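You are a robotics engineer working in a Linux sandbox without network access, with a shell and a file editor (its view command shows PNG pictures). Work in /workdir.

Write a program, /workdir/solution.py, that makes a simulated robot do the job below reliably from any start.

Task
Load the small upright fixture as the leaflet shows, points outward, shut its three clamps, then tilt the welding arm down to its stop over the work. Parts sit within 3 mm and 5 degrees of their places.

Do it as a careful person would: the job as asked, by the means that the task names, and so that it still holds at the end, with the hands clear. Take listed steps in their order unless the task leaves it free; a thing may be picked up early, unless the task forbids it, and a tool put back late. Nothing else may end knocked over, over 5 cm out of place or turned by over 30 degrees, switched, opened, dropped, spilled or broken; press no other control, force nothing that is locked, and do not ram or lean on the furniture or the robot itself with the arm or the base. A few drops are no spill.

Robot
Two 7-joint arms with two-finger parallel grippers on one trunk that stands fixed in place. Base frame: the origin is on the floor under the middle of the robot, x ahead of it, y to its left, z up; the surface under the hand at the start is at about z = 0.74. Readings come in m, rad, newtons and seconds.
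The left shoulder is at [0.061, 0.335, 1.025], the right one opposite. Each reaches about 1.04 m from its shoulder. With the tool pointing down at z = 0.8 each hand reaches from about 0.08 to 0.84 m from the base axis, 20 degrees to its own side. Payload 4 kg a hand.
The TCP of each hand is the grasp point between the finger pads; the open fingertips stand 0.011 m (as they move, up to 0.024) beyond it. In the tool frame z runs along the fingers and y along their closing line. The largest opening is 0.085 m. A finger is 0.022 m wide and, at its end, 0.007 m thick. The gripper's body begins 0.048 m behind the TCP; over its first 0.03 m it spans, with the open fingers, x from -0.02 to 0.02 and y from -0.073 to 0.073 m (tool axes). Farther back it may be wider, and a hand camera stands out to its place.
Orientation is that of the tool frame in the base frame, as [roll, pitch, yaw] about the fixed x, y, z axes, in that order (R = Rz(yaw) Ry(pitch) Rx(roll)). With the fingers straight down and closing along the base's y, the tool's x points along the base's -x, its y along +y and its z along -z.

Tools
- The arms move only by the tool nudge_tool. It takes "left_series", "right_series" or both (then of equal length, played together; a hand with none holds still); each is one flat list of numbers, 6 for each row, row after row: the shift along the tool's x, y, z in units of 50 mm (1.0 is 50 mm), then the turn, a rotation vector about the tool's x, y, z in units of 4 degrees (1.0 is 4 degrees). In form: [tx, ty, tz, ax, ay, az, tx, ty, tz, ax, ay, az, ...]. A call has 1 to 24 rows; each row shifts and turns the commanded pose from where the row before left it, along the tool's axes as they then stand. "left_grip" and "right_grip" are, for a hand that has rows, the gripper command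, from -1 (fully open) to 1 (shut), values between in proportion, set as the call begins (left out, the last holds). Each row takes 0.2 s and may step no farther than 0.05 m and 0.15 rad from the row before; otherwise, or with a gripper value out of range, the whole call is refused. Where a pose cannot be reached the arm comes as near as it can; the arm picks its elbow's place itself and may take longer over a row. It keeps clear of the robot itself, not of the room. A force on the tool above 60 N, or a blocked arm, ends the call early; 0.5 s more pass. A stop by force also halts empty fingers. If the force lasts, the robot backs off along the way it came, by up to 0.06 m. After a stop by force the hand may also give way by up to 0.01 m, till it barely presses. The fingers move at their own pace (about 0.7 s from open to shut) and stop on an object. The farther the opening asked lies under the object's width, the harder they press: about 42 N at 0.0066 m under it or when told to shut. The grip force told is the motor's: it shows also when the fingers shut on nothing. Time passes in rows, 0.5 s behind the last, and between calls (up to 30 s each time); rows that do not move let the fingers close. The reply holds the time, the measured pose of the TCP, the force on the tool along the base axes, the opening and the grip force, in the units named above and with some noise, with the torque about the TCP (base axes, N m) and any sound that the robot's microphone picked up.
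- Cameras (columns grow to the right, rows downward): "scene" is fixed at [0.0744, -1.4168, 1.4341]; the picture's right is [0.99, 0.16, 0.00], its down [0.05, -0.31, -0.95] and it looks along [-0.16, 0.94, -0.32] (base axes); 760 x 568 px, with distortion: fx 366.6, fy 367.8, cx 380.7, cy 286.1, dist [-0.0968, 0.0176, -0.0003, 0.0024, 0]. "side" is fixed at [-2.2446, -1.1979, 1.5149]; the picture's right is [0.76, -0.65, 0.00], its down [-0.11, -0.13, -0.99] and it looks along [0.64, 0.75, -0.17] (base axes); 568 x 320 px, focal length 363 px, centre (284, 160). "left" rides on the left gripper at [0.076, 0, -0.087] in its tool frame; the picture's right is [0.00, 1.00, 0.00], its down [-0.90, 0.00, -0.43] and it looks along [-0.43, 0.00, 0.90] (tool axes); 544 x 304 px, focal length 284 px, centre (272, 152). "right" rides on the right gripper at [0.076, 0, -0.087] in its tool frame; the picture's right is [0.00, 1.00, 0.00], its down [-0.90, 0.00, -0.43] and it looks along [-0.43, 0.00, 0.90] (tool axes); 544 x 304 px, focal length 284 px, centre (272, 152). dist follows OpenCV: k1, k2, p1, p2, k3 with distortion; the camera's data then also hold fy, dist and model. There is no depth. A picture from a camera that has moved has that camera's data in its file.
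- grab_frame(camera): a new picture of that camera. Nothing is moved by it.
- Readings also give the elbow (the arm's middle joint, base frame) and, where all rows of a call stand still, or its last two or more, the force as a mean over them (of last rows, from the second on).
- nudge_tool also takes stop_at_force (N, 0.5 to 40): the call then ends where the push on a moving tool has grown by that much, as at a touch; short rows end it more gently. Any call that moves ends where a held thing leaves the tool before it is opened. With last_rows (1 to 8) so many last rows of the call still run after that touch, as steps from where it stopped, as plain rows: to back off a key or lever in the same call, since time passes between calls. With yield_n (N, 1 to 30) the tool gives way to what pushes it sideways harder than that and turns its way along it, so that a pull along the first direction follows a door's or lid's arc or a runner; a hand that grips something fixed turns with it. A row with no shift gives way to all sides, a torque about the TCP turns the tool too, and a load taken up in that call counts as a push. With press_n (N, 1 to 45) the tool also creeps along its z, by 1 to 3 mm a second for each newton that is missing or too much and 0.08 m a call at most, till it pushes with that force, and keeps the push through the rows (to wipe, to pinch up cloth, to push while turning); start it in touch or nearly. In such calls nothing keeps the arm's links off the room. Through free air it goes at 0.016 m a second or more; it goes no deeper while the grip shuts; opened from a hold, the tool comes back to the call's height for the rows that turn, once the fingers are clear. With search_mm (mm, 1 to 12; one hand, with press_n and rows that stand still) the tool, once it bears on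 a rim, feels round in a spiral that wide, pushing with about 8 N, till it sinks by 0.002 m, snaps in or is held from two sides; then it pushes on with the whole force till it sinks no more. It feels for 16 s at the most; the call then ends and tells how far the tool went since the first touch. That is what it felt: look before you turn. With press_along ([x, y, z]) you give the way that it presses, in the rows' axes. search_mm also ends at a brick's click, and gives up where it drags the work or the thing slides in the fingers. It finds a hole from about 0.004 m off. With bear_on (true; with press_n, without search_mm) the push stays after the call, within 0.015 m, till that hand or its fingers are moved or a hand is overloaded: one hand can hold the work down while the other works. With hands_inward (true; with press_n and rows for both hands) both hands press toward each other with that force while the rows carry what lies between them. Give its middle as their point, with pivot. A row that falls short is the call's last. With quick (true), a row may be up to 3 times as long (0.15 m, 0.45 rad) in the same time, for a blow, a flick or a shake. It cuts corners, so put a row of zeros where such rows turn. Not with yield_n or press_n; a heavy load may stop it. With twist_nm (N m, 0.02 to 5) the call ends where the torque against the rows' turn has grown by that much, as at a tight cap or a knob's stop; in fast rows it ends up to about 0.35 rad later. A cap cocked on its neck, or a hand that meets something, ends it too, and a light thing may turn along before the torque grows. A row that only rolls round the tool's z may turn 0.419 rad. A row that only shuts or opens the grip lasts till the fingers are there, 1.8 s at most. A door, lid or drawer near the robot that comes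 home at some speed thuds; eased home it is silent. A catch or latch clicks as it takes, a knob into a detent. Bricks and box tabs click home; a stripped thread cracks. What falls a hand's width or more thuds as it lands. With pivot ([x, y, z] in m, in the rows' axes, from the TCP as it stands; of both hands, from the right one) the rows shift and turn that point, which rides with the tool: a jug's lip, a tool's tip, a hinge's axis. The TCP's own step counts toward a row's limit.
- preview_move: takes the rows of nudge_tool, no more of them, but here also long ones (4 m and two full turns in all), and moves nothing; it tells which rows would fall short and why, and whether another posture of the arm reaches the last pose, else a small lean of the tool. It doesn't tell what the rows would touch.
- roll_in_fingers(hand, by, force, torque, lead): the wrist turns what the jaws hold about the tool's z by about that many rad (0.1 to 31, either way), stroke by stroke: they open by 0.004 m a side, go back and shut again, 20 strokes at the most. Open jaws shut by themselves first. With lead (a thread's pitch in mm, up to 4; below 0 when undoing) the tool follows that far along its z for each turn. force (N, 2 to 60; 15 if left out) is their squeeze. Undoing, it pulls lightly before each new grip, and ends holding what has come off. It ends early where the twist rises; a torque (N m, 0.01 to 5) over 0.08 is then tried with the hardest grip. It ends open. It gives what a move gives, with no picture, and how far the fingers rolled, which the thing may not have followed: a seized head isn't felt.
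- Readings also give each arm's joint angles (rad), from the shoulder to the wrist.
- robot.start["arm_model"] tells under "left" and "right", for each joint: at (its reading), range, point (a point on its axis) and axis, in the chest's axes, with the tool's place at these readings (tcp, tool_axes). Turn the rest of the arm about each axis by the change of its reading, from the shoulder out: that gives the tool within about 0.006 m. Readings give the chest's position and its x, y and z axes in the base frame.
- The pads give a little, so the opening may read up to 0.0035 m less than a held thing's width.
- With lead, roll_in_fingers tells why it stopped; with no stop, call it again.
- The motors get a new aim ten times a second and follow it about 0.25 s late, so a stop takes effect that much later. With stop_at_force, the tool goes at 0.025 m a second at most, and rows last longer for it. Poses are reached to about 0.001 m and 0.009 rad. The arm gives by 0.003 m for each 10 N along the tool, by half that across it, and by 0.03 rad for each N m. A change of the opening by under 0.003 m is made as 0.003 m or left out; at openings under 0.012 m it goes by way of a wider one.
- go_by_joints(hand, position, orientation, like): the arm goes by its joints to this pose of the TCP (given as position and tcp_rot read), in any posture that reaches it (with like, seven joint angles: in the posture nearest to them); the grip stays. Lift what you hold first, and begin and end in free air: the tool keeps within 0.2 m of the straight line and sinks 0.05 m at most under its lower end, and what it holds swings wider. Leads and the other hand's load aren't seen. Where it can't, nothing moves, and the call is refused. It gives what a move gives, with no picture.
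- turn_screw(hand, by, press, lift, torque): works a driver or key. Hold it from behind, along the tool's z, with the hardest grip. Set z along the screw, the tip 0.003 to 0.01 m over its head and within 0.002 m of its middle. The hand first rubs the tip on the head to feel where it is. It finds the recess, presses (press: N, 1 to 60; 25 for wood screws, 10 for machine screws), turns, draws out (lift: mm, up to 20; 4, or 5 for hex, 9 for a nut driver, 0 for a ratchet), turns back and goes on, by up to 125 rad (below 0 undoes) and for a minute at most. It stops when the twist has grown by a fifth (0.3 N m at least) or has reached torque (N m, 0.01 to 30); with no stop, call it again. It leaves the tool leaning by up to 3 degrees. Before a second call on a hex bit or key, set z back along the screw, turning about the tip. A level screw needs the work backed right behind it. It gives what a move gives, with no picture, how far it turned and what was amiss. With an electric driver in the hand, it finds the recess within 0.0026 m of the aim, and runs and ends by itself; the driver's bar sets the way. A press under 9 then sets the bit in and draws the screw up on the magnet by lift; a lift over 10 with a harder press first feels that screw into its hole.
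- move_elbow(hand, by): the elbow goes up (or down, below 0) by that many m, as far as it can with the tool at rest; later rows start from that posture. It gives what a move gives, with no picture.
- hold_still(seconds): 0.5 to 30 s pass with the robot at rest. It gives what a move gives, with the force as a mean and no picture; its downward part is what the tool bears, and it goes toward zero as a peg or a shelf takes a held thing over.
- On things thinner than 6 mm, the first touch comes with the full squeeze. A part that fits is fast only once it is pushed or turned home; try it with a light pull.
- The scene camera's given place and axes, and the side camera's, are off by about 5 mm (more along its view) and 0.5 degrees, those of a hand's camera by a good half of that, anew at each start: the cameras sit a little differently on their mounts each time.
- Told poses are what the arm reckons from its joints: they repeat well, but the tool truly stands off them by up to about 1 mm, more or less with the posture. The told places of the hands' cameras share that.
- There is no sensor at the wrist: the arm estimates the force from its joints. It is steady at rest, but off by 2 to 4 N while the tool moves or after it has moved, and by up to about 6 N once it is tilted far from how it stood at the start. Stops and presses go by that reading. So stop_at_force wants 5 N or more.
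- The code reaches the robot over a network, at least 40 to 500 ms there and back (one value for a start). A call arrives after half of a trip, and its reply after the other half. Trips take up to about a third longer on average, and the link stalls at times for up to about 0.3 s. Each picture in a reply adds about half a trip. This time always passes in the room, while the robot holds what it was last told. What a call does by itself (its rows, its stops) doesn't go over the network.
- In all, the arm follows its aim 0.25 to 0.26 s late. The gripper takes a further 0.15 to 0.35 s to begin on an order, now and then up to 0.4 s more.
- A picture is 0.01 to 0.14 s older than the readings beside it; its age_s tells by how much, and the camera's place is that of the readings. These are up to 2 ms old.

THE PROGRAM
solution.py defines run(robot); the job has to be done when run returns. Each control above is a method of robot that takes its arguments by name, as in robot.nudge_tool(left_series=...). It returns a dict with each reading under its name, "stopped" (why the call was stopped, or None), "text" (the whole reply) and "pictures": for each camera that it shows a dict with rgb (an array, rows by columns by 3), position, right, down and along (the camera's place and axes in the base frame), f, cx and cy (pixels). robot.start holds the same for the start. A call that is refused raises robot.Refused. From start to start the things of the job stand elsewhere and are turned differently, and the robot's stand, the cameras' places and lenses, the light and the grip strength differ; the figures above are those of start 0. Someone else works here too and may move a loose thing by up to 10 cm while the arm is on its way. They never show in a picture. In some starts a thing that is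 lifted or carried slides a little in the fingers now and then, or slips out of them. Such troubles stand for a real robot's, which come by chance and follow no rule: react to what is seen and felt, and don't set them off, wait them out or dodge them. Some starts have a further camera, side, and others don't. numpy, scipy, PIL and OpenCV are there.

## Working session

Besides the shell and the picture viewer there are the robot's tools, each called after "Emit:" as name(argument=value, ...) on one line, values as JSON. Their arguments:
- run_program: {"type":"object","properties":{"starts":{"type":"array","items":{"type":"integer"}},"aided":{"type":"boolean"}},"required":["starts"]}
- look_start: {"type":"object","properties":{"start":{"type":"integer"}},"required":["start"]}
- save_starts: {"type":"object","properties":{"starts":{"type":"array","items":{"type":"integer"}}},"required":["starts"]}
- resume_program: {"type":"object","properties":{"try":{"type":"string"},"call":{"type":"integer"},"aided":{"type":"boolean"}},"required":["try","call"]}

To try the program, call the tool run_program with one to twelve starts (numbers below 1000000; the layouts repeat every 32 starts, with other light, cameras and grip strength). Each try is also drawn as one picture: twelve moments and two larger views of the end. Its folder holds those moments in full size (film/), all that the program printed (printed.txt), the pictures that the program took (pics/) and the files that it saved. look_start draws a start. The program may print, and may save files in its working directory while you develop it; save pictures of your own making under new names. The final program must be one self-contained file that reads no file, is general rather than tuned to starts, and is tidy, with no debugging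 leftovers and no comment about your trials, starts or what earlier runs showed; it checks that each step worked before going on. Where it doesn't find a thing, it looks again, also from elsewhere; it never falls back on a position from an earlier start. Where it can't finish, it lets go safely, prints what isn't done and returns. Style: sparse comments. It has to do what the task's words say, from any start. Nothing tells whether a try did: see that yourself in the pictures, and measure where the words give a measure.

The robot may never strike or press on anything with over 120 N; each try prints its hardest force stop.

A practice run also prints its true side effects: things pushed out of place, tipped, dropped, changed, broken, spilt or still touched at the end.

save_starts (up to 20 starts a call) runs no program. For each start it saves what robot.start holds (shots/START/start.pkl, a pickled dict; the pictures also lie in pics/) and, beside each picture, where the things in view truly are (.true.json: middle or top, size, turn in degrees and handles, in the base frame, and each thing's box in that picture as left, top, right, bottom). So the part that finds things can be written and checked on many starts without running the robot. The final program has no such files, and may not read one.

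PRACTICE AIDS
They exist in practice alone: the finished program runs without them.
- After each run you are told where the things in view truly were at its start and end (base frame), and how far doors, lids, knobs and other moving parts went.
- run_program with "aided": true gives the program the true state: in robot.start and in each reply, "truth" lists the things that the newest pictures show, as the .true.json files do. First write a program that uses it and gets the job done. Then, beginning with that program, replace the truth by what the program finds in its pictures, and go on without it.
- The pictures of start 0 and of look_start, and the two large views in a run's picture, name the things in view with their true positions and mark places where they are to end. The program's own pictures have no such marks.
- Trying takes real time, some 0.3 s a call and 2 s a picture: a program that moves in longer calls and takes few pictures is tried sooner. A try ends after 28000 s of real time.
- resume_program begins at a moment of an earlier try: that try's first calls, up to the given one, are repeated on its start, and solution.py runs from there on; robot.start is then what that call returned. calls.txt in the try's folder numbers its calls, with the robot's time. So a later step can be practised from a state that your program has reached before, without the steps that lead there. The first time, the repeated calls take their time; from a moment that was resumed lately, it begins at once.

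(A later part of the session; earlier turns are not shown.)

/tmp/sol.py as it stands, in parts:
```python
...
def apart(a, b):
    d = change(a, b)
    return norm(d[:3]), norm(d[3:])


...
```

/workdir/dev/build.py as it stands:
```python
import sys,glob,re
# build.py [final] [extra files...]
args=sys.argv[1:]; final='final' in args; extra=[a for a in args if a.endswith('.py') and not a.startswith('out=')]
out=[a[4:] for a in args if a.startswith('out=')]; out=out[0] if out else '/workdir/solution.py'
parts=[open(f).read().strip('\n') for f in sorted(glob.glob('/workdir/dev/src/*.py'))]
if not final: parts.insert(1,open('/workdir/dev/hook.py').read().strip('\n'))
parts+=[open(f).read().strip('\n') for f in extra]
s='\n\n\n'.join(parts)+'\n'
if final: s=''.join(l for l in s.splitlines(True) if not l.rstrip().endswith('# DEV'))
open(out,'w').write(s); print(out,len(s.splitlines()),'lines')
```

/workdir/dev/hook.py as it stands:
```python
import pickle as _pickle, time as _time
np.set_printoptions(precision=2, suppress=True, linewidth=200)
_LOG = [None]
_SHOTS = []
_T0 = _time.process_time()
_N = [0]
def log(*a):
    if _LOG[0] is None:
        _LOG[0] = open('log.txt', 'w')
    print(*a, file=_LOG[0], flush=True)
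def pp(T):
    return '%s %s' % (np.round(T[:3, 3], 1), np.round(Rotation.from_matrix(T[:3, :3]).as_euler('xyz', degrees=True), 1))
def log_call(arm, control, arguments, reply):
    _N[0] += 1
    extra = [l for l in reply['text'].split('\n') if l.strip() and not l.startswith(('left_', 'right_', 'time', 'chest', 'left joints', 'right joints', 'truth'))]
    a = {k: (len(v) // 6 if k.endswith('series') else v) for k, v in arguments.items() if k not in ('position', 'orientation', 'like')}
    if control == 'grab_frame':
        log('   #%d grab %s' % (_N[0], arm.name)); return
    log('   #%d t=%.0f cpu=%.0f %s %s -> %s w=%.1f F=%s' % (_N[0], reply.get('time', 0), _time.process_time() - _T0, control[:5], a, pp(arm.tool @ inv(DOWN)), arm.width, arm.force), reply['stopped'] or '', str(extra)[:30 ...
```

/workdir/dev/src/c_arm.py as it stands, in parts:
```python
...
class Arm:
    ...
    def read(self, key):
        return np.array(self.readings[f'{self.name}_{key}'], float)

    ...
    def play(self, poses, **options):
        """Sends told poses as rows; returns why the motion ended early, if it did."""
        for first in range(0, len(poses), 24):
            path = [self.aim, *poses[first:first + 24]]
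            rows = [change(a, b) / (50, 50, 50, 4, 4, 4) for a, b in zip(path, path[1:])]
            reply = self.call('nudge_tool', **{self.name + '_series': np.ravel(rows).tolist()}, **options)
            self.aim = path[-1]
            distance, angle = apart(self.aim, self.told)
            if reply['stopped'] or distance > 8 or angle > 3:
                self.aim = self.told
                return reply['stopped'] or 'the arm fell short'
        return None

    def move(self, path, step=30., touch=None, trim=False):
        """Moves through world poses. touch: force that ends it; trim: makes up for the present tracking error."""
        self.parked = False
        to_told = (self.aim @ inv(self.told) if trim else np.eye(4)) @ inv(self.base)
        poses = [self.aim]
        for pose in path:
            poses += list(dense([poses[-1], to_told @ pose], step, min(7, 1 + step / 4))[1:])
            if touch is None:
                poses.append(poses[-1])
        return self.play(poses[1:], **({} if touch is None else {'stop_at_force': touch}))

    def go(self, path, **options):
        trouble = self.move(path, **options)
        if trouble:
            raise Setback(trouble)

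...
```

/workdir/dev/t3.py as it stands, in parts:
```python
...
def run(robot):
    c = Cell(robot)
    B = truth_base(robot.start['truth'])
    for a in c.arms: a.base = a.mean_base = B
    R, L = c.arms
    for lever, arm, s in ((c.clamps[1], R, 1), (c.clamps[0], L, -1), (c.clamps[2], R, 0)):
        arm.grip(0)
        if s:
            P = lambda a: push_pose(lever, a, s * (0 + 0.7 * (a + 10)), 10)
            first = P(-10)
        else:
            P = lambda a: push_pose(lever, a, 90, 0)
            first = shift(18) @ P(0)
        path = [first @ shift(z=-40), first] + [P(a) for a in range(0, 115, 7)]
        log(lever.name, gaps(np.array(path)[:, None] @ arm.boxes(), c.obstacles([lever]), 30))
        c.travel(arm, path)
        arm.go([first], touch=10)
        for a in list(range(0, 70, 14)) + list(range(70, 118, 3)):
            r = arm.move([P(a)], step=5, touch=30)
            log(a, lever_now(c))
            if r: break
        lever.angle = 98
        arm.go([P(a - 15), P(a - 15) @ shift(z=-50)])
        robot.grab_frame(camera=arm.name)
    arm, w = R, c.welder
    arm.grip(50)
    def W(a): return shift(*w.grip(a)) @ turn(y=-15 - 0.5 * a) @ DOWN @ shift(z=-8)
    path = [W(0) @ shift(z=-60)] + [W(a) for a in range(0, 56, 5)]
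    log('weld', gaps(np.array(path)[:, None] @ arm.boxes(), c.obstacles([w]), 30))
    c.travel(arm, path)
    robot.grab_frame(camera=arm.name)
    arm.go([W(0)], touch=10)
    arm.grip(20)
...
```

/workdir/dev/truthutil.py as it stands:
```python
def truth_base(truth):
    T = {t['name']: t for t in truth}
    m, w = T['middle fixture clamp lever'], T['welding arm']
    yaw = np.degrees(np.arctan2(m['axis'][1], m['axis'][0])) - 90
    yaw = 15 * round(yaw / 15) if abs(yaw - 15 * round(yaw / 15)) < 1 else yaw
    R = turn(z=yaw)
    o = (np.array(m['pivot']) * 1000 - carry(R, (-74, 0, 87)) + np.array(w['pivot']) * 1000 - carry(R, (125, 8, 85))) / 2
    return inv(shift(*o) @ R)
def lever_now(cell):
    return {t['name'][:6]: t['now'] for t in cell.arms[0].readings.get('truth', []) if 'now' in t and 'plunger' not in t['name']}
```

Emit:
run_program(starts=[0], aided=true)

```text
start 0: the program crashed; ended at 58 s after 36 calls; force stops 0; side effects: none; picture: runs/007_start0/film.png
truly, at the start (base frame, m): spigot foot middle [0.288, -0.319, 0.751], turned -101.0 degrees; pointed upright middle [0.374, 0.133, 0.752], turned -88.0 degrees; spigot foot middle [0.536, -0.324, 0.751], turned 168.0 degrees; pointed upright middle [0.381, 0.19, 0.752], turned -92.0 degrees; short cross tube middle [0.31, -0.179, 0.75], turned -90.0 degrees; right fixture clamp plunger middle [0.386, -0.212, 0.892], slid to 0.0121 (shut -0.001, open 0.014); left fixture clamp plunger middle [0.386, 0.023, 0.892], slid to 0.0121 (shut -0.001, open 0.014); right fixture clamp lever middle [0.345, -0.229, 0.892], turned to 98.0 degrees (shut 0.0, open 98.0); left fixture clamp lever middle [0.345, 0.039, 0.892], turned to 98.0 degrees (shut 0.0, open 98.0); welding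 arm middle [0.509, -0.087, 0.932], turned to 0.0 degrees (shut 0.0, open 50.0); middle fixture clamp lever middle [0.326, -0.095, 0.862], turned to 98.0 degrees (shut 0.0, open 98.0); middle fixture clamp plunger middle [0.342, -0.095, 0.822], slid to 0.0121 (shut -0.001, open 0.014); leaflet middle [0.74, -0.098, 1.013], turned -90.0 degrees; star nut middle [0.485, 0.28, 0.751], turned -90.0 degrees; clamp bridge middle [0.365, 0.288, 0.748], turned -90.0 degrees
truly, at the end (base frame, m): spigot foot middle [0.288, -0.319, 0.751], turned -101.0 degrees; pointed upright middle [0.374, 0.133, 0.752], turned -88.0 degrees; spigot foot middle [0.536, -0.324, 0.751], turned 168.0 degrees; pointed upright middle [0.381, 0.19, 0.752], turned -92.0 degrees; short cross tube middle [0.31, -0.179, 0.75], turned -90.0 degrees; right fixture clamp lever middle [0.371, -0.281, 0.892], turned to -0.0 degrees (shut 0.0, open 98.0); right fixture clamp plunger middle [0.386, -0.2, 0.892], slid to 0.0 (shut -0.001, open 0.014); middle fixture clamp lever middle [0.326, -0.095, 0.862], turned to 98.0 degrees (shut 0.0, open 98.0); middle fixture clamp plunger middle [0.342, -0.095, 0.822], slid to 0.0121 (shut -0.001, open 0.014); welding arm middle [0.509, -0.087, 0.932], turned to 0.0 degrees (shut 0.0, open 50.0); left fixture clamp plunger middle [0.386, 0.023, 0.892], slid to 0.0121 (shut -0.001, open 0.014); left fixture clamp lever middle [0.345, 0.039, 0.892], turned to 98.0 degrees (shut 0.0, open 98.0); leaflet middle [0.74, -0.098, 1.013], turned -90.0 degrees
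truly, parts that move: right fixture clamp plunger slides from -1 (shut) to 14 (open) mm: 12.1 at the start, -0 to 12.1 on the way, 0 at the end; left fixture clamp plunger slides from -1 (shut) to 14 (open) mm: 12.1 at the start, 12.1 to 12.1 on the way, 12.1 at the end; right fixture clamp lever turns from 0 (shut) to 98 (open) degrees: 98 at the start, -0 to 98 on the way, -0 at the end; left fixture clamp lever turns from 0 (shut) to 98 (open) degrees: 98 at the start, 98 to 98 on the way, 98 at the end; welding arm turns from 0 (shut) to 50 (open) degrees: 0 at the start, 0 to 0 on the way, 0 at the end; middle fixture clamp lever turns from 0 (shut) to 98 (open) degrees: 98 at the start, 98 to 98 on the way, 98 at the end; middle fixture clamp plunger slides from -1 (shut) to 14 (open) mm: 12.1 at the start, 12.1 to 12.1 on the way, 12.1 at the end
Traceback (most recent call last):
  File "solution.py", line 651, in run
    arm.go([P(a - 15), P(a - 15) @ shift(z=-50)])
    ~~~~~~^^^^^^^^^^^^^^^^^^^^^^^^^^^^^^^^^^^^^^^
  File "solution.py", line 403, in go
    raise Setback(trouble)
<run_path>.Setback: the arm fell short
```

```bash
cd /workdir; cat runs/007_start0/log.txt | cut -c1-260
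```

```text
   #1 t=2 cpu=0 nudge {'right_series': 5, 'right_grip': 1.0} -> [  -3.  -162.   411.3] [ 0.  -0.1  0. ] w=0.0 F=[-0.1  0.  -0.1]  
right clamp [19.24 12.29 18.19 21.52 23.81 25.88 26.37 27.39 27.23 26.49 25.19 23.34 20.96 20.57 20.85 21.16 21.48 21.82 20.76]
   #2 t=3 cpu=0 nudge {'left_series': 2} -> [ 62.  201.9 393.8] [ 0.1  0.  -0.2] w=85.1 F=[0. 0. 0.]  
   #3 t=6 cpu=0 go_by {'hand': 'left'} -> [ 95.6 300.5 402.4] [ 0.4 -0.1 56.5] w=85.1 F=[-1.3 -3.1  0.7]  
   #4 t=9 cpu=0 go_by {'hand': 'left'} -> [103.8 401.2 412. ] [  0.1  -0.6 112.7] w=85.1 F=[ 0.1 -2.3  1.9]  
   #5 t=12 cpu=0 go_by {'hand': 'left'} -> [ 89.7 498.8 421.2] [ -0.9  -0.7 169.1] w=85.1 F=[ 0.2 -3.2  1.5]  
   #6 t=15 cpu=0 go_by {'hand': 'left'} -> [ 53.2 589.7 431.1] [  -0.9   -0.2 -134.1] w=85.1 F=[ 1.1 -2.6  0.7]  
   #7 t=18 cpu=0 go_by {'hand': 'left'} -> [ -2.  666.9 440.4] [ -0.6   0.3 -77.6] w=85.1 F=[ 0.4 -0.7  1. ]  
   #8 t=21 cpu=0 go_by {'hand': 'left'} -> [-72.9 727.7 450.3] [  0.1   0.2 -21.5] w=85.1 F=[ 0.1 -2.1  1. ]  
   #9 t=24 cpu=0 go_by {'hand': 'left'} -> [-153.6  769.1  460.7] [ 0.1  0.1 34.9] w=85.1 F=[ 2.  -2.1  2.2]  
   #10 t=25 cpu=0 nudge {'left_series': 2} -> [-154.9  774.7  459.5] [ 0.1  0.2 34.8] w=85.1 F=[ 1.5 -2.9  1.8]  
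   #11 t=26 cpu=0 nudge {'right_series': 2} -> [  -3.  -162.1  411.3] [ 0.  -0.1  0. ] w=0.0 F=[-0.2  0.6  1.1]  
   #12 t=28 cpu=0 go_by {'hand': 'right'} -> [-92.8 -88.7 309.3] [-2.9 -4.7 -0.7] w=0.0 F=[-0.8 -1.   0.3]  
   #13 t=31 cpu=0 go_by {'hand': 'right'} -> [-188.7  -95.2  211.1] [ -0.  -10.    0.2] w=0.0 F=[-0.6  0.4  0.2]  
   #14 t=33 cpu=0 nudge {'right_series': 6} -> [ -42.8 -108.   204.5] [ 0.  -9.8  0.2] w=0.0 F=[-1.5 -0.1 -0.7]  
   #15 t=35 cpu=0 nudge {'right_series': 2, 'stop_at_force': 10} -> [ -36.4 -106.5  166.1] [ 0.  -9.9  0.2] w=0.0 F=[-0.4 -1.  -1. ]  
   #16 t=36 cpu=0 nudge {'right_series': 4, 'stop_at_force': 30} -> [ -42.9 -112.9  165.6] [ -1.1 -10.1   7.1] w=0.0 F=[-0.2  0.1  0.1]  
0 {'right ': 95.0, 'middle': 98.0, 'weldin': 0.0, 'left f': 98.0}
   #17 t=38 cpu=0 nudge {'right_series': 5, 'stop_at_force': 30} -> [ -50.4 -122.4  166.5] [-2.7 -9.7 17. ] w=0.0 F=[-1.5  0.8 -0.4]  
14 {'right ': 81.9, 'middle': 98.0, 'weldin': 0.0, 'left f': 98.0}
   #18 t=40 cpu=0 nudge {'right_series': 5, 'stop_at_force': 30} -> [ -55.4 -133.5  165.9] [-4.6 -9.1 26.9] w=0.0 F=[-1.   0.1  0. ]  
28 {'right ': 68.9, 'middle': 98.0, 'weldin': 0.0, 'left f': 98.0}
   #19 t=41 cpu=0 nudge {'right_series': 5, 'stop_at_force': 30} -> [ -58.1 -145.3  166.2] [-5.9 -8.  36.7] w=0.0 F=[-1.2  0.8 -0.2]  
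42 {'right ': 56.7, 'middle': 98.0, 'weldin': 0.0, 'left f': 98.0}
   #20 t=43 cpu=0 nudge {'right_series': 5, 'stop_at_force': 30} -> [ -56.9 -157.7  166.8] [-7.4 -6.8 46.6] w=0.0 F=[-0.9  0.3 -0.2]  
56 {'right ': 42.8, 'middle': 98.0, 'weldin': 0.0, 'left f': 98.0}
   #21 t=45 cpu=0 nudge {'right_series': 5, 'stop_at_force': 30} -> [ -53.9 -169.2  166.3] [-8.4 -5.8 56.6] w=0.0 F=[-1.8  0.2 -0.8]  
70 {'right ': 29.0, 'middle': 98.0, 'weldin': 0.0, 'left f': 98.0}
   #22 t=45 cpu=0 nudge {'right_series': 1, 'stop_at_force': 30} -> [ -52.  -171.9  166.3] [-8.7 -5.4 58.5] w=0.0 F=[-1.9 -0.1  0.3]  
73 {'right ': 26.3, 'middle': 98.0, 'weldin': 0.0, 'left f': 98.0}
   #23 t=46 cpu=0 nudge {'right_series': 1, 'stop_at_force': 30} -> [ -50.5 -174.1  166.4] [-8.4 -5.  60.3] w=0.0 F=[-2.1 -0.2  0. ]  
76 {'right ': 23.6, 'middle': 98.0, 'weldin': 0.0, 'left f': 98.0}
   #24 t=47 cpu=0 nudge {'right_series': 1, 'stop_at_force': 30} -> [ -49.  -176.9  166.6] [-8.7 -4.7 62.7] w=0.0 F=[-1.4  0.  -0.4]  
79 {'right ': 20.2, 'middle': 98.0, 'weldin': 0.0, 'left f': 98.0}
   #25 t=48 cpu=0 nudge {'right_series': 1, 'stop_at_force': 30} -> [ -48.1 -178.7  166.6] [-9.  -4.2 64.6] w=0.0 F=[-2.1  0.3  0. ]  
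82 {'right ': 18.1, 'middle': 98.0, 'weldin': 0.0, 'left f': 98.0}
   #26 t=49 cpu=0 nudge {'right_series': 1, 'stop_at_force': 30} -> [ -46.7 -180.9  166.9] [-9.2 -3.9 66.9] w=0.0 F=[-1.1 -0.2 -0.9]  
85 {'right ': 15.1, 'middle': 98.0, 'weldin': 0.0, 'left f': 98.0}
   #27 t=50 cpu=0 nudge {'right_series': 1, 'stop_at_force': 30} -> [ -44.  -182.8  166.9] [-9.2 -3.8 68.9] w=0.0 F=[-1.1  0.2 -0.8]  ['heard: click']
88 {'right ': 0.2, 'middle': 98.0, 'weldin': 0.0, 'left f': 98.0}
   #28 t=50 cpu=0 nudge {'right_series': 1, 'stop_at_force': 30} -> [ -42.9 -184.1  166.9] [-9.4 -3.5 71.1] w=0.0 F=[-1.2  0.6 -0.5]  
91 {'right ': 0.2, 'middle': 98.0, 'weldin': 0.0, 'left f': 98.0}
   #29 t=51 cpu=0 nudge {'right_series': 1, 'stop_at_force': 30} -> [ -40.5 -186.2  167. ] [-9.6 -3.1 73. ] w=0.0 F=[-1.5  1.6 -1.6]  
94 {'right ': 0.2, 'middle': 98.0, 'weldin': 0.0, 'left f': 98.0}
   #30 t=52 cpu=0 nudge {'right_series': 1, 'stop_at_force': 30} -> [ -38.5 -188.4  167. ] [-9.8 -2.6 74.9] w=0.0 F=[-1.2  1.6 -1.3]  
97 {'right ': 0.2, 'middle': 98.0, 'weldin': 0.0, 'left f': 98.0}
   #31 t=53 cpu=0 nudge {'right_series': 1, 'stop_at_force': 30} -> [ -36.5 -189.3  167. ] [-10.   -2.1  77.2] w=0.0 F=[-0.4  1.5 -1. ]  
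100 {'right ': -0.0, 'middle': 98.0, 'weldin': 0.0, 'left f': 98.0}
   #32 t=54 cpu=0 nudge {'right_series': 1, 'stop_at_force': 30} -> [ -37.  -190.4  166. ] [-9.7 -1.9 79.3] w=0.0 F=[-6.2  2.4  0.3]  
103 {'right ': -0.0, 'middle': 98.0, 'weldin': 0.0, 'left f': 98.0}
   #33 t=55 cpu=0 nudge {'right_series': 1, 'stop_at_force': 30} -> [ -36.7 -190.9  166.4] [-9.4 -1.7 81.7] w=0.0 F=[-12.6   6.    0.6]  
106 {'right ': -0.0, 'middle': 98.0, 'weldin': 0.0, 'left f': 98.0}
   #34 t=55 cpu=0 nudge {'right_series': 1, 'stop_at_force': 30} -> [ -36.8 -191.6  166.5] [-9.  -1.5 83.9] w=0.0 F=[-18.3   7.3   1.4]  
109 {'right ': -0.0, 'middle': 98.0, 'weldin': 0.0, 'left f': 98.0}
   #35 t=56 cpu=0 nudge {'right_series': 1, 'stop_at_force': 30} -> [ -36.7 -192.1  166.5] [-9.2 -1.2 86.1] w=0.0 F=[-24.5   8.7   2.3]  
112 {'right ': -0.0, 'middle': 98.0, 'weldin': 0.0, 'left f': 98.0}
   #36 t=58 cpu=0 nudge {'right_series': 6} -> [ -38.7 -190.2  214.2] [-10.5  -2.3  74.6] w=0.0 F=[-1.1 -0.2 -0.6]  
```

```bash
cd /workdir; python - <<'EOF'
import re
p='dev/src/c_arm.py'; s=open(p).read()
old=s[s.index("            self.aim = path[-1]\n"):s.index("    def move(self")]
new='''            distance, angle = apart(path[-1], self.told)
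            trouble = reply['stopped'] or ('out of reach' if 'out of reach' in reply['text'] or distance > 20 else None)
            astray = (distance > 2.5 or angle > 1.2) and norm(self.force) < 7
            self.aim = self.told if trouble or astray else path[-1]
            if trouble:
                return trouble
        return None

'''
open(p,'w').write(s.replace(old,new))
p='dev/t3.py'; s=open(p).read()
s=s.replace("(c.clamps[1], R, 1), ","").replace("list(range(0, 70, 14)) + list(range(70, 118, 3))","list(range(0, 84, 14)) + list(range(84, 118, 4))").replace("touch=30)","touch=8)")
s=s.replace("        arm.go([first], touch=10)","        robot.grab_frame(camera=arm.name)\n        arm.go([first], touch=10)").replace("if r: break\n        lever","if r or norm(arm.force)>10: break\n        lever")
open(p,'w').write(s)
EOF
python dev/build.py dev/truthutil.py dev/t3.py
```

```text
/workdir/solution.py 674 lines
```

Emit:
run_program(starts=[0], aided=true)

```text
start 0: the program crashed; ended at 160 s after 95 calls; force stops 0; side effects: none; picture: runs/008_start0/film.png
truly, at the start (base frame, m): spigot foot middle [0.288, -0.319, 0.751], turned -101.0 degrees; pointed upright middle [0.374, 0.133, 0.752], turned -88.0 degrees; spigot foot middle [0.536, -0.324, 0.751], turned 168.0 degrees; pointed upright middle [0.381, 0.19, 0.752], turned -92.0 degrees; short cross tube middle [0.31, -0.179, 0.75], turned -90.0 degrees; right fixture clamp plunger middle [0.386, -0.212, 0.892], slid to 0.0121 (shut -0.001, open 0.014); left fixture clamp plunger middle [0.386, 0.023, 0.892], slid to 0.0121 (shut -0.001, open 0.014); right fixture clamp lever middle [0.345, -0.229, 0.892], turned to 98.0 degrees (shut 0.0, open 98.0); left fixture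 clamp lever middle [0.345, 0.039, 0.892], turned to 98.0 degrees (shut 0.0, open 98.0); welding arm middle [0.509, -0.087, 0.932], turned to 0.0 degrees (shut 0.0, open 50.0); middle fixture clamp lever middle [0.326, -0.095, 0.862], turned to 98.0 degrees (shut 0.0, open 98.0); middle fixture clamp plunger middle [0.342, -0.095, 0.822], slid to 0.0121 (shut -0.001, open 0.014); leaflet middle [0.74, -0.098, 1.013], turned -90.0 degrees; star nut middle [0.485, 0.28, 0.751], turned -90.0 degrees; clamp bridge middle [0.365, 0.288, 0.748], turned -90.0 degrees
truly, at the end (base frame, m): spigot foot middle [0.288, -0.319, 0.751], turned -101.0 degrees; pointed upright middle [0.374, 0.133, 0.752], turned -88.0 degrees; spigot foot middle [0.536, -0.324, 0.751], turned 168.0 degrees; pointed upright middle [0.381, 0.19, 0.752], turned -92.0 degrees; short cross tube middle [0.31, -0.179, 0.75], turned -90.0 degrees; middle fixture clamp lever middle [0.274, -0.095, 0.837], turned to -0.0 degrees (shut 0.0, open 98.0); left fixture clamp plunger middle [0.386, 0.011, 0.892], slid to 0.0 (shut -0.001, open 0.014); welding arm middle [0.428, -0.087, 0.893], turned to 50.0 degrees (shut 0.0, open 50.0); right fixture clamp lever middle [0.345, -0.229, 0.892], turned to 98.0 degrees (shut 0.0, open 98.0); middle fixture clamp plunger middle [0.355, -0.095, 0.822], slid to 0.0 (shut -0.001, open 0.014); right fixture clamp plunger middle [0.386, -0.212, 0.892], slid to 0.0121 (shut -0.001, open 0.014); left fixture clamp lever middle [0.371, 0.091, 0.892], turned to -0.0 degrees (shut 0.0, open 98.0); leaflet middle [0.74, -0.098, 1.013], turned -90.0 degrees
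truly, parts that move: right fixture clamp plunger slides from -1 (shut) to 14 (open) mm: 12.1 at the start, 12.1 to 12.1 on the way, 12.1 at the end; left fixture clamp plunger slides from -1 (shut) to 14 (open) mm: 12.1 at the start, 0 to 12.1 on the way, 0 at the end; right fixture clamp lever turns from 0 (shut) to 98 (open) degrees: 98 at the start, 98 to 98 on the way, 98 at the end; left fixture clamp lever turns from 0 (shut) to 98 (open) degrees: 98 at the start, -0 to 98 on the way, -0 at the end; welding arm turns from 0 (shut) to 50 (open) degrees: 0 at the start, 0 to 50 on the way, 50 at the end; middle fixture clamp lever turns from 0 (shut) to 98 (open) degrees: 98 at the start, -0 to 98 on the way, -0 at the end; middle fixture clamp plunger slides from -1 (shut) to 14 (open) mm: 12.1 at the start, -0 to 12.1 on the way, 0 at the end
Traceback (most recent call last):
  File "solution.py", line 674, in run
    c.park(arm)
    ~~~~~~^^^^^
  File "solution.py", line 610, in park
    self.arrive(arm, [arm.base @ shift(230, arm.side * 680, 1200) @ turn(z=arm.side * 35) @ DOWN])
    ~~~~~~~~~~~^^^^^^^^^^^^^^^^^^^^^^^^^^^^^^^^^^^^^^^^^^^^^^^^^^^^^^^^^^^^^^^^^^^^^^^^^^^^^^^^^^^
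  File "solution.py", line 553, in arrive
    raise Setback('no way to the next pose')
<run_path>.Setback: no way to the next pose
```

```bash
cd /workdir; cat runs/008_start0/log.txt | cut -c1-220 | sed 's/nudge {.*} ->/->/' | tail -n +9
```

```text
   #8 t=21 cpu=0 go_by {'hand': 'right'} -> [ -95.1 -506.5  483.1] [-5.   3.4 21. ] w=85.1 F=[ 0.1 -0.7 -1.2]  
   #9 t=24 cpu=0 go_by {'hand': 'right'} -> [-154.  -578.7  460.2] [  0.1   0.  -35.1] w=85.1 F=[-0.5 -0.5  0.5]  
   #10 t=25 cpu=0 -> [-155.  -585.   459.3] [  0.1   0.1 -35. ] w=85.1 F=[ 0.  -0.6 -0.2]  
   #11 t=26 cpu=0 -> [ 62.1 201.5 393.8] [ 0.1  0.  -0.2] w=0.0 F=[ 0.4 -0.3  0.8]  
   #12 t=28 cpu=0 go_by {'hand': 'left'} -> [  0.3 168.3 294.6] [10.4  0.3  1.1] w=0.0 F=[1.  1.7 2.9]  
   #13 t=30 cpu=0 go_by {'hand': 'left'} -> [-52.3 114.8 273.1] [-0.  -9.8 -0. ] w=0.0 F=[ 1.2 -0.2  1.3]  
   #14 t=32 cpu=0 -> [-43.5 107.3 204.8] [ 0.  -9.7 -0. ] w=0.0 F=[-0.1 -1.8  2.4]  
   #15 t=34 cpu=0 -> [-36.7 107.4 165.5] [ 0.  -9.8 -0. ] w=0.0 F=[-1.5 -1.1  3.6]  
   #16 t=36 cpu=0 -> [-42.8 112.5 165.6] [  1.3 -10.   -7.2] w=0.0 F=[ 0.5 -2.2  1.3]  
0 {'left f': 95.4, 'middle': 98.0, 'weldin': 0.0, 'right ': 98.0}
   #17 t=37 cpu=0 -> [-50.7 122.3 165.6] [  2.7  -9.6 -17. ] w=0.0 F=[ 0.1 -3.1  2.7]  
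14 {'left f': 81.3, 'middle': 98.0, 'weldin': 0.0, 'right ': 98.0}
   #18 t=39 cpu=0 -> [-55.8 133.1 166.1] [  4.4  -8.9 -27. ] w=0.0 F=[-0.1 -1.9  0.5]  
28 {'left f': 68.9, 'middle': 98.0, 'weldin': 0.0, 'right ': 98.0}
   #19 t=41 cpu=0 -> [-58.  145.3 166.1] [  6.   -8.  -36.9] w=0.0 F=[-0.1 -3.3  2.4]  
42 {'left f': 55.8, 'middle': 98.0, 'weldin': 0.0, 'right ': 98.0}
   #20 t=42 cpu=0 -> [-57.5 158.  166.1] [  7.   -6.9 -46.7] w=0.0 F=[-0.3 -1.7  1.6]  
56 {'left f': 42.7, 'middle': 98.0, 'weldin': 0.0, 'right ': 98.0}
   #21 t=44 cpu=0 -> [-53.6 169.8 166.7] [  8.1  -5.7 -56.6] w=0.0 F=[-1.5 -3.1  1.7]  
70 {'left f': 29.1, 'middle': 98.0, 'weldin': 0.0, 'right ': 98.0}
   #22 t=46 cpu=0 -> [-46.8 180.2 165.8] [  9.1  -4.1 -66.1] w=0.0 F=[-1.8 -2.   0.8]  
84 {'left f': 15.1, 'middle': 98.0, 'weldin': 0.0, 'right ': 98.0}
   #23 t=47 cpu=0 -> [-44.9 182.3 166. ] [  9.1  -3.6 -68.8] w=0.0 F=[-0.3 -1.2  0.7]  ['heard: click']
88 {'left f': -0.0, 'middle': 98.0, 'weldin': 0.0, 'right ': 98.0}
   #24 t=48 cpu=0 -> [-41.7 184.6 166.6] [  9.3  -3.3 -71.5] w=0.0 F=[-1.3 -1.7  1.5]  
92 {'left f': -0.0, 'middle': 98.0, 'weldin': 0.0, 'right ': 98.0}
   #25 t=49 cpu=0 -> [-39.6 187.3 166.5] [  9.9  -2.8 -74.3] w=0.0 F=[-1.2 -2.2  2.3]  
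96 {'left f': -0.0, 'middle': 98.0, 'weldin': 0.0, 'right ': 98.0}
   #26 t=50 cpu=0 -> [-36.9 189.  166.4] [  9.8  -2.5 -77.3] w=0.0 F=[-2.4 -3.4  1.2]  
100 {'left f': -0.0, 'middle': 98.0, 'weldin': 0.0, 'right ': 98.0}
   #27 t=51 cpu=0 -> [-36.8 190.2 166.8] [  9.5  -2.1 -80. ] w=0.0 F=[-7.2 -4.3  2.2]  
104 {'left f': -0.0, 'middle': 98.0, 'weldin': 0.0, 'right ': 98.0}
   #28 t=52 cpu=0 -> [-36.9 190.9 167. ] [  9.7  -1.5 -82.2] w=0.0 F=[-4.  -1.5  2.8] stopped in row 2 (left hand): the force on the tool changed by as much as was asked; the 
108 {'left f': -0.0, 'middle': 98.0, 'weldin': 0.0, 'right ': 98.0}
   #29 t=54 cpu=0 -> [-49.  184.8 214.4] [  9.8  -3.2 -71.6] w=0.0 F=[-0.7 -1.8 -0.1]  
   #30 t=57 cpu=0 -> [-155.  -584.8  459.6] [  0.1   0.  -35. ] w=0.0 F=[-0.6 -1.1 -0.3]  
middle clamp [30.   24.28 27.11 30.   30.   30.   30.   30.   30.   30.   30.   30.   30.   30.   27.17 23.29 18.97 19.72 15.39]
   #31 t=58 cpu=0 -> [-118.2  183.   213.6] [  9.9  -3.2 -70.9] w=0.0 F=[ 0.1 -1.1  1.2]  
   #32 t=61 cpu=0 go_by {'hand': 'left'} -> [-57.5 264.9 212.6] [14.  -2.6 -5.3] w=0.0 F=[-1.8 -2.   1.7]  
   #33 t=64 cpu=0 go_by {'hand': 'left'} -> [-19.8 352.9 225.7] [ 15.3 -14.   60.9] w=0.0 F=[-0.8  0.7  1.8]  
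   #34 t=67 cpu=0 go_by {'hand': 'left'} -> [ -2.6 440.9 250.2] [  1.9 -23.9 131. ] w=0.0 F=[-0.5 -0.9  0.6]  
   #35 t=70 cpu=0 go_by {'hand': 'left'} -> [ -4.1 530.5 285.2] [ -15.6  -17.1 -157.7] w=0.0 F=[-1.3 -1.5  1.6]  
   #36 t=72 cpu=0 go_by {'hand': 'left'} -> [-26.  619.5 330.9] [-18.5  -0.8 -93.1] w=0.0 F=[ 0.9 -1.2  0.1]  
   #37 t=75 cpu=0 go_by {'hand': 'left'} -> [-75.  703.8 389.5] [ -7.6   7.  -28.4] w=0.0 F=[ 0.7 -1.8  1.1]  
   #38 t=78 cpu=0 go_by {'hand': 'left'} -> [-153.9  769.5  460.2] [ 0.1 -0.1 35.1] w=0.0 F=[ 1. -2.  2.]  
   #39 t=79 cpu=0 -> [-155.3  774.7  459.9] [ 0.1  0.  35. ] w=0.0 F=[ 0.2 -2.1  2.2]  
   #40 t=84 cpu=1 -> [-25.5   0.4 185.1] [ 0.1 -0.2 90. ] w=0.0 F=[-1.   0.5 -1.1]  
   #41 t=87 cpu=1 -> [-25.5   0.7 145.8] [ 0.1 -0.2 90. ] w=0.0 F=[ 0.  -0.5  0.4]  
   #42 t=88 cpu=1 -> [-43.7   0.6 145.5] [ 0.  -0.2 89.9] w=0.0 F=[ 0.6 -0.8 -0.3]  
0 {'middle': 88.0, 'right ': 98.0, 'weldin': 0.0, 'left f': -0.0}
   #43 t=89 cpu=1 -> [-52.4   0.7 152.1] [ 0.  -0.2 89.9] w=0.0 F=[-0.1 -0.4  1. ]  
14 {'middle': 78.3, 'right ': 98.0, 'weldin': 0.0, 'left f': -0.0}
   #44 t=91 cpu=1 -> [-63.    0.6 156.2] [ 0.  -0.2 89.9] w=0.0 F=[ 0.  -0.3  0.3]  
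28 {'middle': 68.0, 'right ': 98.0, 'weldin': 0.0, 'left f': -0.0}
   #45 t=92 cpu=1 -> [-73.3   0.4 157.1] [ 0.  -0.2 89.9] w=0.0 F=[ 0.3 -1.   1.2]  
42 {'middle': 57.9, 'right ': 98.0, 'left f': -0.0, 'weldin': 0.0}
   #46 t=93 cpu=1 -> [-84.2   0.3 155.8] [ 0.  -0.2 90. ] w=0.0 F=[-0.1 -0.9  0.5]  
56 {'middle': 46.8, 'right ': 98.0, 'left f': -0.0, 'weldin': 0.0}
   #47 t=94 cpu=1 -> [-94.6  -0.1 152.1] [ 0.  -0.2 90. ] w=0.0 F=[-0.2 -1.7  0.4]  
70 {'middle': 35.2, 'right ': 98.0, 'left f': -0.0, 'weldin': 0.0}
   #48 t=96 cpu=1 -> [-103.1    0.2  145.8] [ 0.  -0.2 89.9] w=0.0 F=[-0.3 -0.5  0.1]  
84 {'middle': 22.8, 'right ': 98.0, 'left f': -0.0, 'weldin': 0.0}
   #49 t=96 cpu=1 -> [-105.7    0.6  143.8] [ 0.  -0.2 89.9] w=0.0 F=[-0.6 -0.6  0.8]  
88 {'middle': 19.4, 'right ': 98.0, 'left f': -0.0, 'weldin': 0.0}
   #50 t=97 cpu=1 -> [-107.8    0.5  141.1] [ 0.  -0.3 89.9] w=0.0 F=[-1.   0.   1.2]  
92 {'middle': 15.5, 'right ': 98.0, 'left f': -0.0, 'weldin': 0.0}
   #51 t=98 cpu=1 -> [-109.4    0.3  138.1] [ 0.  -0.2 90. ] w=0.0 F=[-1.6  0.3  1. ]  ['heard: click']
96 {'middle': 0.1, 'right ': 98.0, 'left f': -0.0, 'weldin': 0.0}
   #52 t=99 cpu=1 -> [-111.4    0.   135.9] [ 0.1 -0.1 90. ] w=0.0 F=[-1.5 -0.1  0.4]  
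100 {'middle': 0.1, 'right ': 98.0, 'left f': -0.0, 'weldin': 0.0}
   #53 t=100 cpu=1 -> [-113.     0.1  133.7] [ 0.  -0.3 89.9] w=0.0 F=[-1.4  0.   0.2]  
104 {'middle': 0.1, 'right ': 98.0, 'left f': -0.0, 'weldin': 0.0}
   #54 t=100 cpu=1 -> [-113.7    0.1  130.2] [ 0.1 -0.2 89.9] w=0.0 F=[-1.  -0.2  0.3]  
108 {'middle': -0.0, 'right ': 98.0, 'left f': -0.0, 'weldin': 0.0}
   #55 t=101 cpu=1 -> [-114.3    0.2  129.7] [-0.1 -0.3 89.9] w=0.0 F=[-0.2 -1.3  5.3]  
112 {'middle': -0.0, 'right ': 98.0, 'left f': -0.0, 'weldin': 0.0}
   #56 t=102 cpu=1 -> [-114.4    0.1  129.8] [-0.3 -0.2 89.8] w=0.0 F=[-0.9 -1.4  2. ] stopped in row 2 (right hand): the force on the tool changed by as much as was asked; t
116 {'middle': -0.0, 'right ': 98.0, 'left f': -0.0, 'weldin': 0.0}
   #57 t=104 cpu=1 -> [-112.7    0.8  183.6] [ 0.3  0.2 90.2] w=0.0 F=[-0.4 -0.5 -0.4]  
   #58 t=107 cpu=1 -> [-112.7    0.8  183.5] [ 0.3  0.2 90.2] w=50.3 F=[-0.2 -0.2 -0.2]  
weld [30. 30. 30. 30. 30. 30. 30. 30. 30. 30. 30. 30. 30.]
   #59 t=108 cpu=1 -> [-112.6    1.8  243.6] [ 0.6  0.1 90.2] w=50.3 F=[-0.2  0.2 -0.4]  
   #60 t=111 cpu=1 go_by {'hand': 'right'} -> [-89.9   6.1 255.9] [ -1.2   0.7 128.8] w=50.3 F=[-0.6 -0.4 -1.1]  
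   #61 t=114 cpu=1 go_by {'hand': 'right'} -> [-67.2  10.9 270.4] [ -0.9   3.5 167.1] w=50.3 F=[-1.   0.7 -0.9]  
   #62 t=116 cpu=1 go_by {'hand': 'right'} -> [-45.5  13.7 285. ] [   2.4    5.3 -154.2] w=50.3 F=[-1.1 -0.2 -0.4]  
   #63 t=119 cpu=1 go_by {'hand': 'right'} -> [-23.2  15.5 301.1] [   6.9    3.6 -115.5] w=50.3 F=[-1.4  0.5 -0.7]  
   #64 t=122 cpu=1 go_by {'hand': 'right'} -> [ -2.5  15.6 318.5] [ 10.   -1.8 -77.3] w=50.3 F=[-0.9 -0.7 -0.5]  
   #65 t=125 cpu=1 go_by {'hand': 'right'} -> [ 17.8  15.9 338.2] [  7.9  -9.6 -39.2] w=50.3 F=[-1.6  0.4  0.1]  
   #66 t=128 cpu=1 go_by {'hand': 'right'} -> [ 36.8  14.2 358.9] [ -0.  -15.   -0.1] w=50.3 F=[-1.1  0.4 -1.8]  
   #67 t=129 cpu=1 -> [108.    7.8 358.3] [ -0.  -14.9  -0.2] w=50.3 F=[-2.5  0.9 -0.4]  
   #68 t=132 cpu=1 -> [123.    8.3 300.4] [ -0.1 -15.   -0.2] w=50.3 F=[-0.6  0.6 -0.3]  
   #69 t=135 cpu=1 -> [122.9   8.1 300.3] [ -0.1 -15.   -0.2] w=24.1 F=[-0.8  0.3  0. ]  
24.1
   #70 t=136 cpu=1 -> [113.1   7.9 300.1] [  0.  -16.5  -0.1] w=24.4 F=[ 2.3  1.5 -1.1]  
3 {'weldin': 2.6, 'right ': 98.0, 'left f': -0.0, 'middle': -0.0} [-0.24 -0.09 -0.23]
   #71 t=137 cpu=1 -> [102.    8.3 299.3] [  0.  -17.9  -0.2] w=24.4 F=[ 1.4  2.  -1.9]  
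6 {'weldin': 5.4, 'right ': 98.0, 'left f': -0.0, 'middle': -0.0} [-0.23 -0.24 -0.15]
   #72 t=138 cpu=1 -> [ 87.7   8.2 297.3] [  0.1 -20.   -0.1] w=24.1 F=[ 2.2  2.8 -0.8]  
10 {'weldin': 9.3, 'right ': 98.0, 'left f': -0.0, 'middle': -0.0} [-0.19 -0.27 -0.06]
   #73 t=140 cpu=1 -> [ 69.2   8.2 293.3] [  0.1 -22.5  -0.2] w=24.4 F=[ 0.7  2.8 -0.4]  
15 {'weldin': 14.1, 'right ': 98.0, 'left f': -0.0, 'middle': -0.0} [-0.32 -0.1  -0.37]
   #74 t=141 cpu=1 -> [ 51.1   8.  287.8] [  0.2 -24.9  -0.2] w=24.4 F=[ 0.2  2.  -0.5]  
20 {'weldin': 19.0, 'right ': 98.0, 'left f': -0.0, 'middle': -0.0} [-0.29 -0.34 -0.26]
   #75 t=143 cpu=1 -> [ 33.8   8.2 280.8] [  0.2 -27.7  -0.2] w=24.4 F=[-2.2  0.1  0.4]  
25 {'weldin': 23.9, 'right ': 98.0, 'left f': -0.0, 'middle': -0.0} [-0.03 -0.5  -0.23]
   #76 t=144 cpu=1 -> [ 17.3   8.2 272.3] [  0.2 -30.   -0.3] w=24.4 F=[-1.5  1.2  2.4]  
30 {'weldin': 28.8, 'right ': 98.0, 'left f': -0.0, 'middle': -0.0} [-0.24 -0.3  -0.27]
   #77 t=146 cpu=1 -> [  1.7   8.1 262.8] [  0.2 -32.4  -0.3] w=24.4 F=[-0.6  2.8  1. ]  
35 {'weldin': 33.5, 'right ': 98.0, 'middle': -0.0, 'left f': -0.0} [-0.14 -0.31 -0.3 ]
   #78 t=147 cpu=1 -> [-13.    8.1 251.8] [  0.3 -35.   -0.2] w=24.4 F=[-1.5  3.3  0.9]  
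40 {'weldin': 38.3, 'right ': 98.0, 'middle': -0.0, 'left f': -0.0} [-0.18 -0.28 -0.3 ]
   #79 t=148 cpu=1 -> [-24.9   8.2 241.4] [  0.2 -37.2  -0.2] w=24.4 F=[-2.6  3.   0.2]  
44 {'weldin': 42.4, 'right ': 98.0, 'middle': -0.0, 'left f': -0.0} [-0.28 -0.5  -0.27]
   #80 t=149 cpu=1 -> [-32.2   8.1 234.3] [  0.1 -38.5  -0.3] w=24.4 F=[-3.4  2.5  1.9]  
47 {'weldin': 45.0, 'middle': -0.0, 'right ': 98.0, 'left f': -0.0} [-0.16 -0.65 -0.2 ]
   #81 t=150 cpu=1 -> [-38.1   8.2 228.1] [  0.3 -39.5  -0.4] w=24.4 F=[-3.2  2.9  2.8]  
49 {'weldin': 47.2, 'middle': -0.0, 'right ': 98.0, 'left f': -0.0} [-0.22 -0.49 -0.22]
   #82 t=151 cpu=1 -> [-40.    8.3 225.9] [  0.1 -40.2  -0.3] w=24.4 F=[-3.8  3.1  2.1]  
50 {'weldin': 48.0, 'middle': -0.0, 'right ': 98.0, 'left f': -0.0} [-0.24 -0.58 -0.38]
   #83 t=152 cpu=1 -> [-42.3   8.3 223.1] [  0.2 -40.4  -0.2] w=24.4 F=[-4.4  2.8  2.7]  
51 {'weldin': 49.0, 'middle': -0.0, 'right ': 98.0, 'left f': -0.0} [-0.22 -0.43 -0.26]
   #84 t=153 cpu=1 -> [-44.6   8.3 220.4] [  0.3 -41.1  -0.3] w=24.4 F=[-4.3  3.1  2.6]  
52 {'weldin': 49.9, 'middle': -0.0, 'right ': 98.0, 'left f': -0.0} [-0.16 -0.46 -0.26]
   #85 t=154 cpu=1 -> [-44.7   8.3 220. ] [  0.1 -41.9  -0.2] w=24.4 F=[0.  1.9 9.7]  
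53 {'weldin': 50.0, 'middle': -0.0, 'right ': 98.0, 'left f': -0.0} [-0.16 -0.38 -0.28]
   #86 t=155 cpu=1 -> [-44.7   8.3 219.9] [  0.5 -42.3  -0.6] w=24.4 F=[ 4.8  2.3 16.4]  
54 {'weldin': 50.0, 'middle': -0.0, 'right ': 98.0, 'left f': -0.0} [-0.17 -0.27 -0.22]
   #87 t=156 cpu=1 -> [-45.    8.3 219.1] [  0.5 -42.9  -0.5] w=24.4 F=[10.2  2.  21.2]  
55 {'weldin': 50.0, 'middle': -0.0, 'right ': 98.0, 'left f': -0.0} [-0.14 -0.23 -0.2 ]
   #88 t=158 cpu=1 -> [-45.3   8.3 218.9] [  0.4 -42.8  -0.4] w=50.7 F=[-2.2  3.1 -1.1]  
{'weldin': 50.0, 'middle': -0.0, 'right ': 98.0, 'left f': -0.0}
   #89 t=160 cpu=1 -> [-98.    8.3 261.6] [ -0.2 -42.4   0.2] w=50.7 F=[-2.7  2.3 -1.5]  
```

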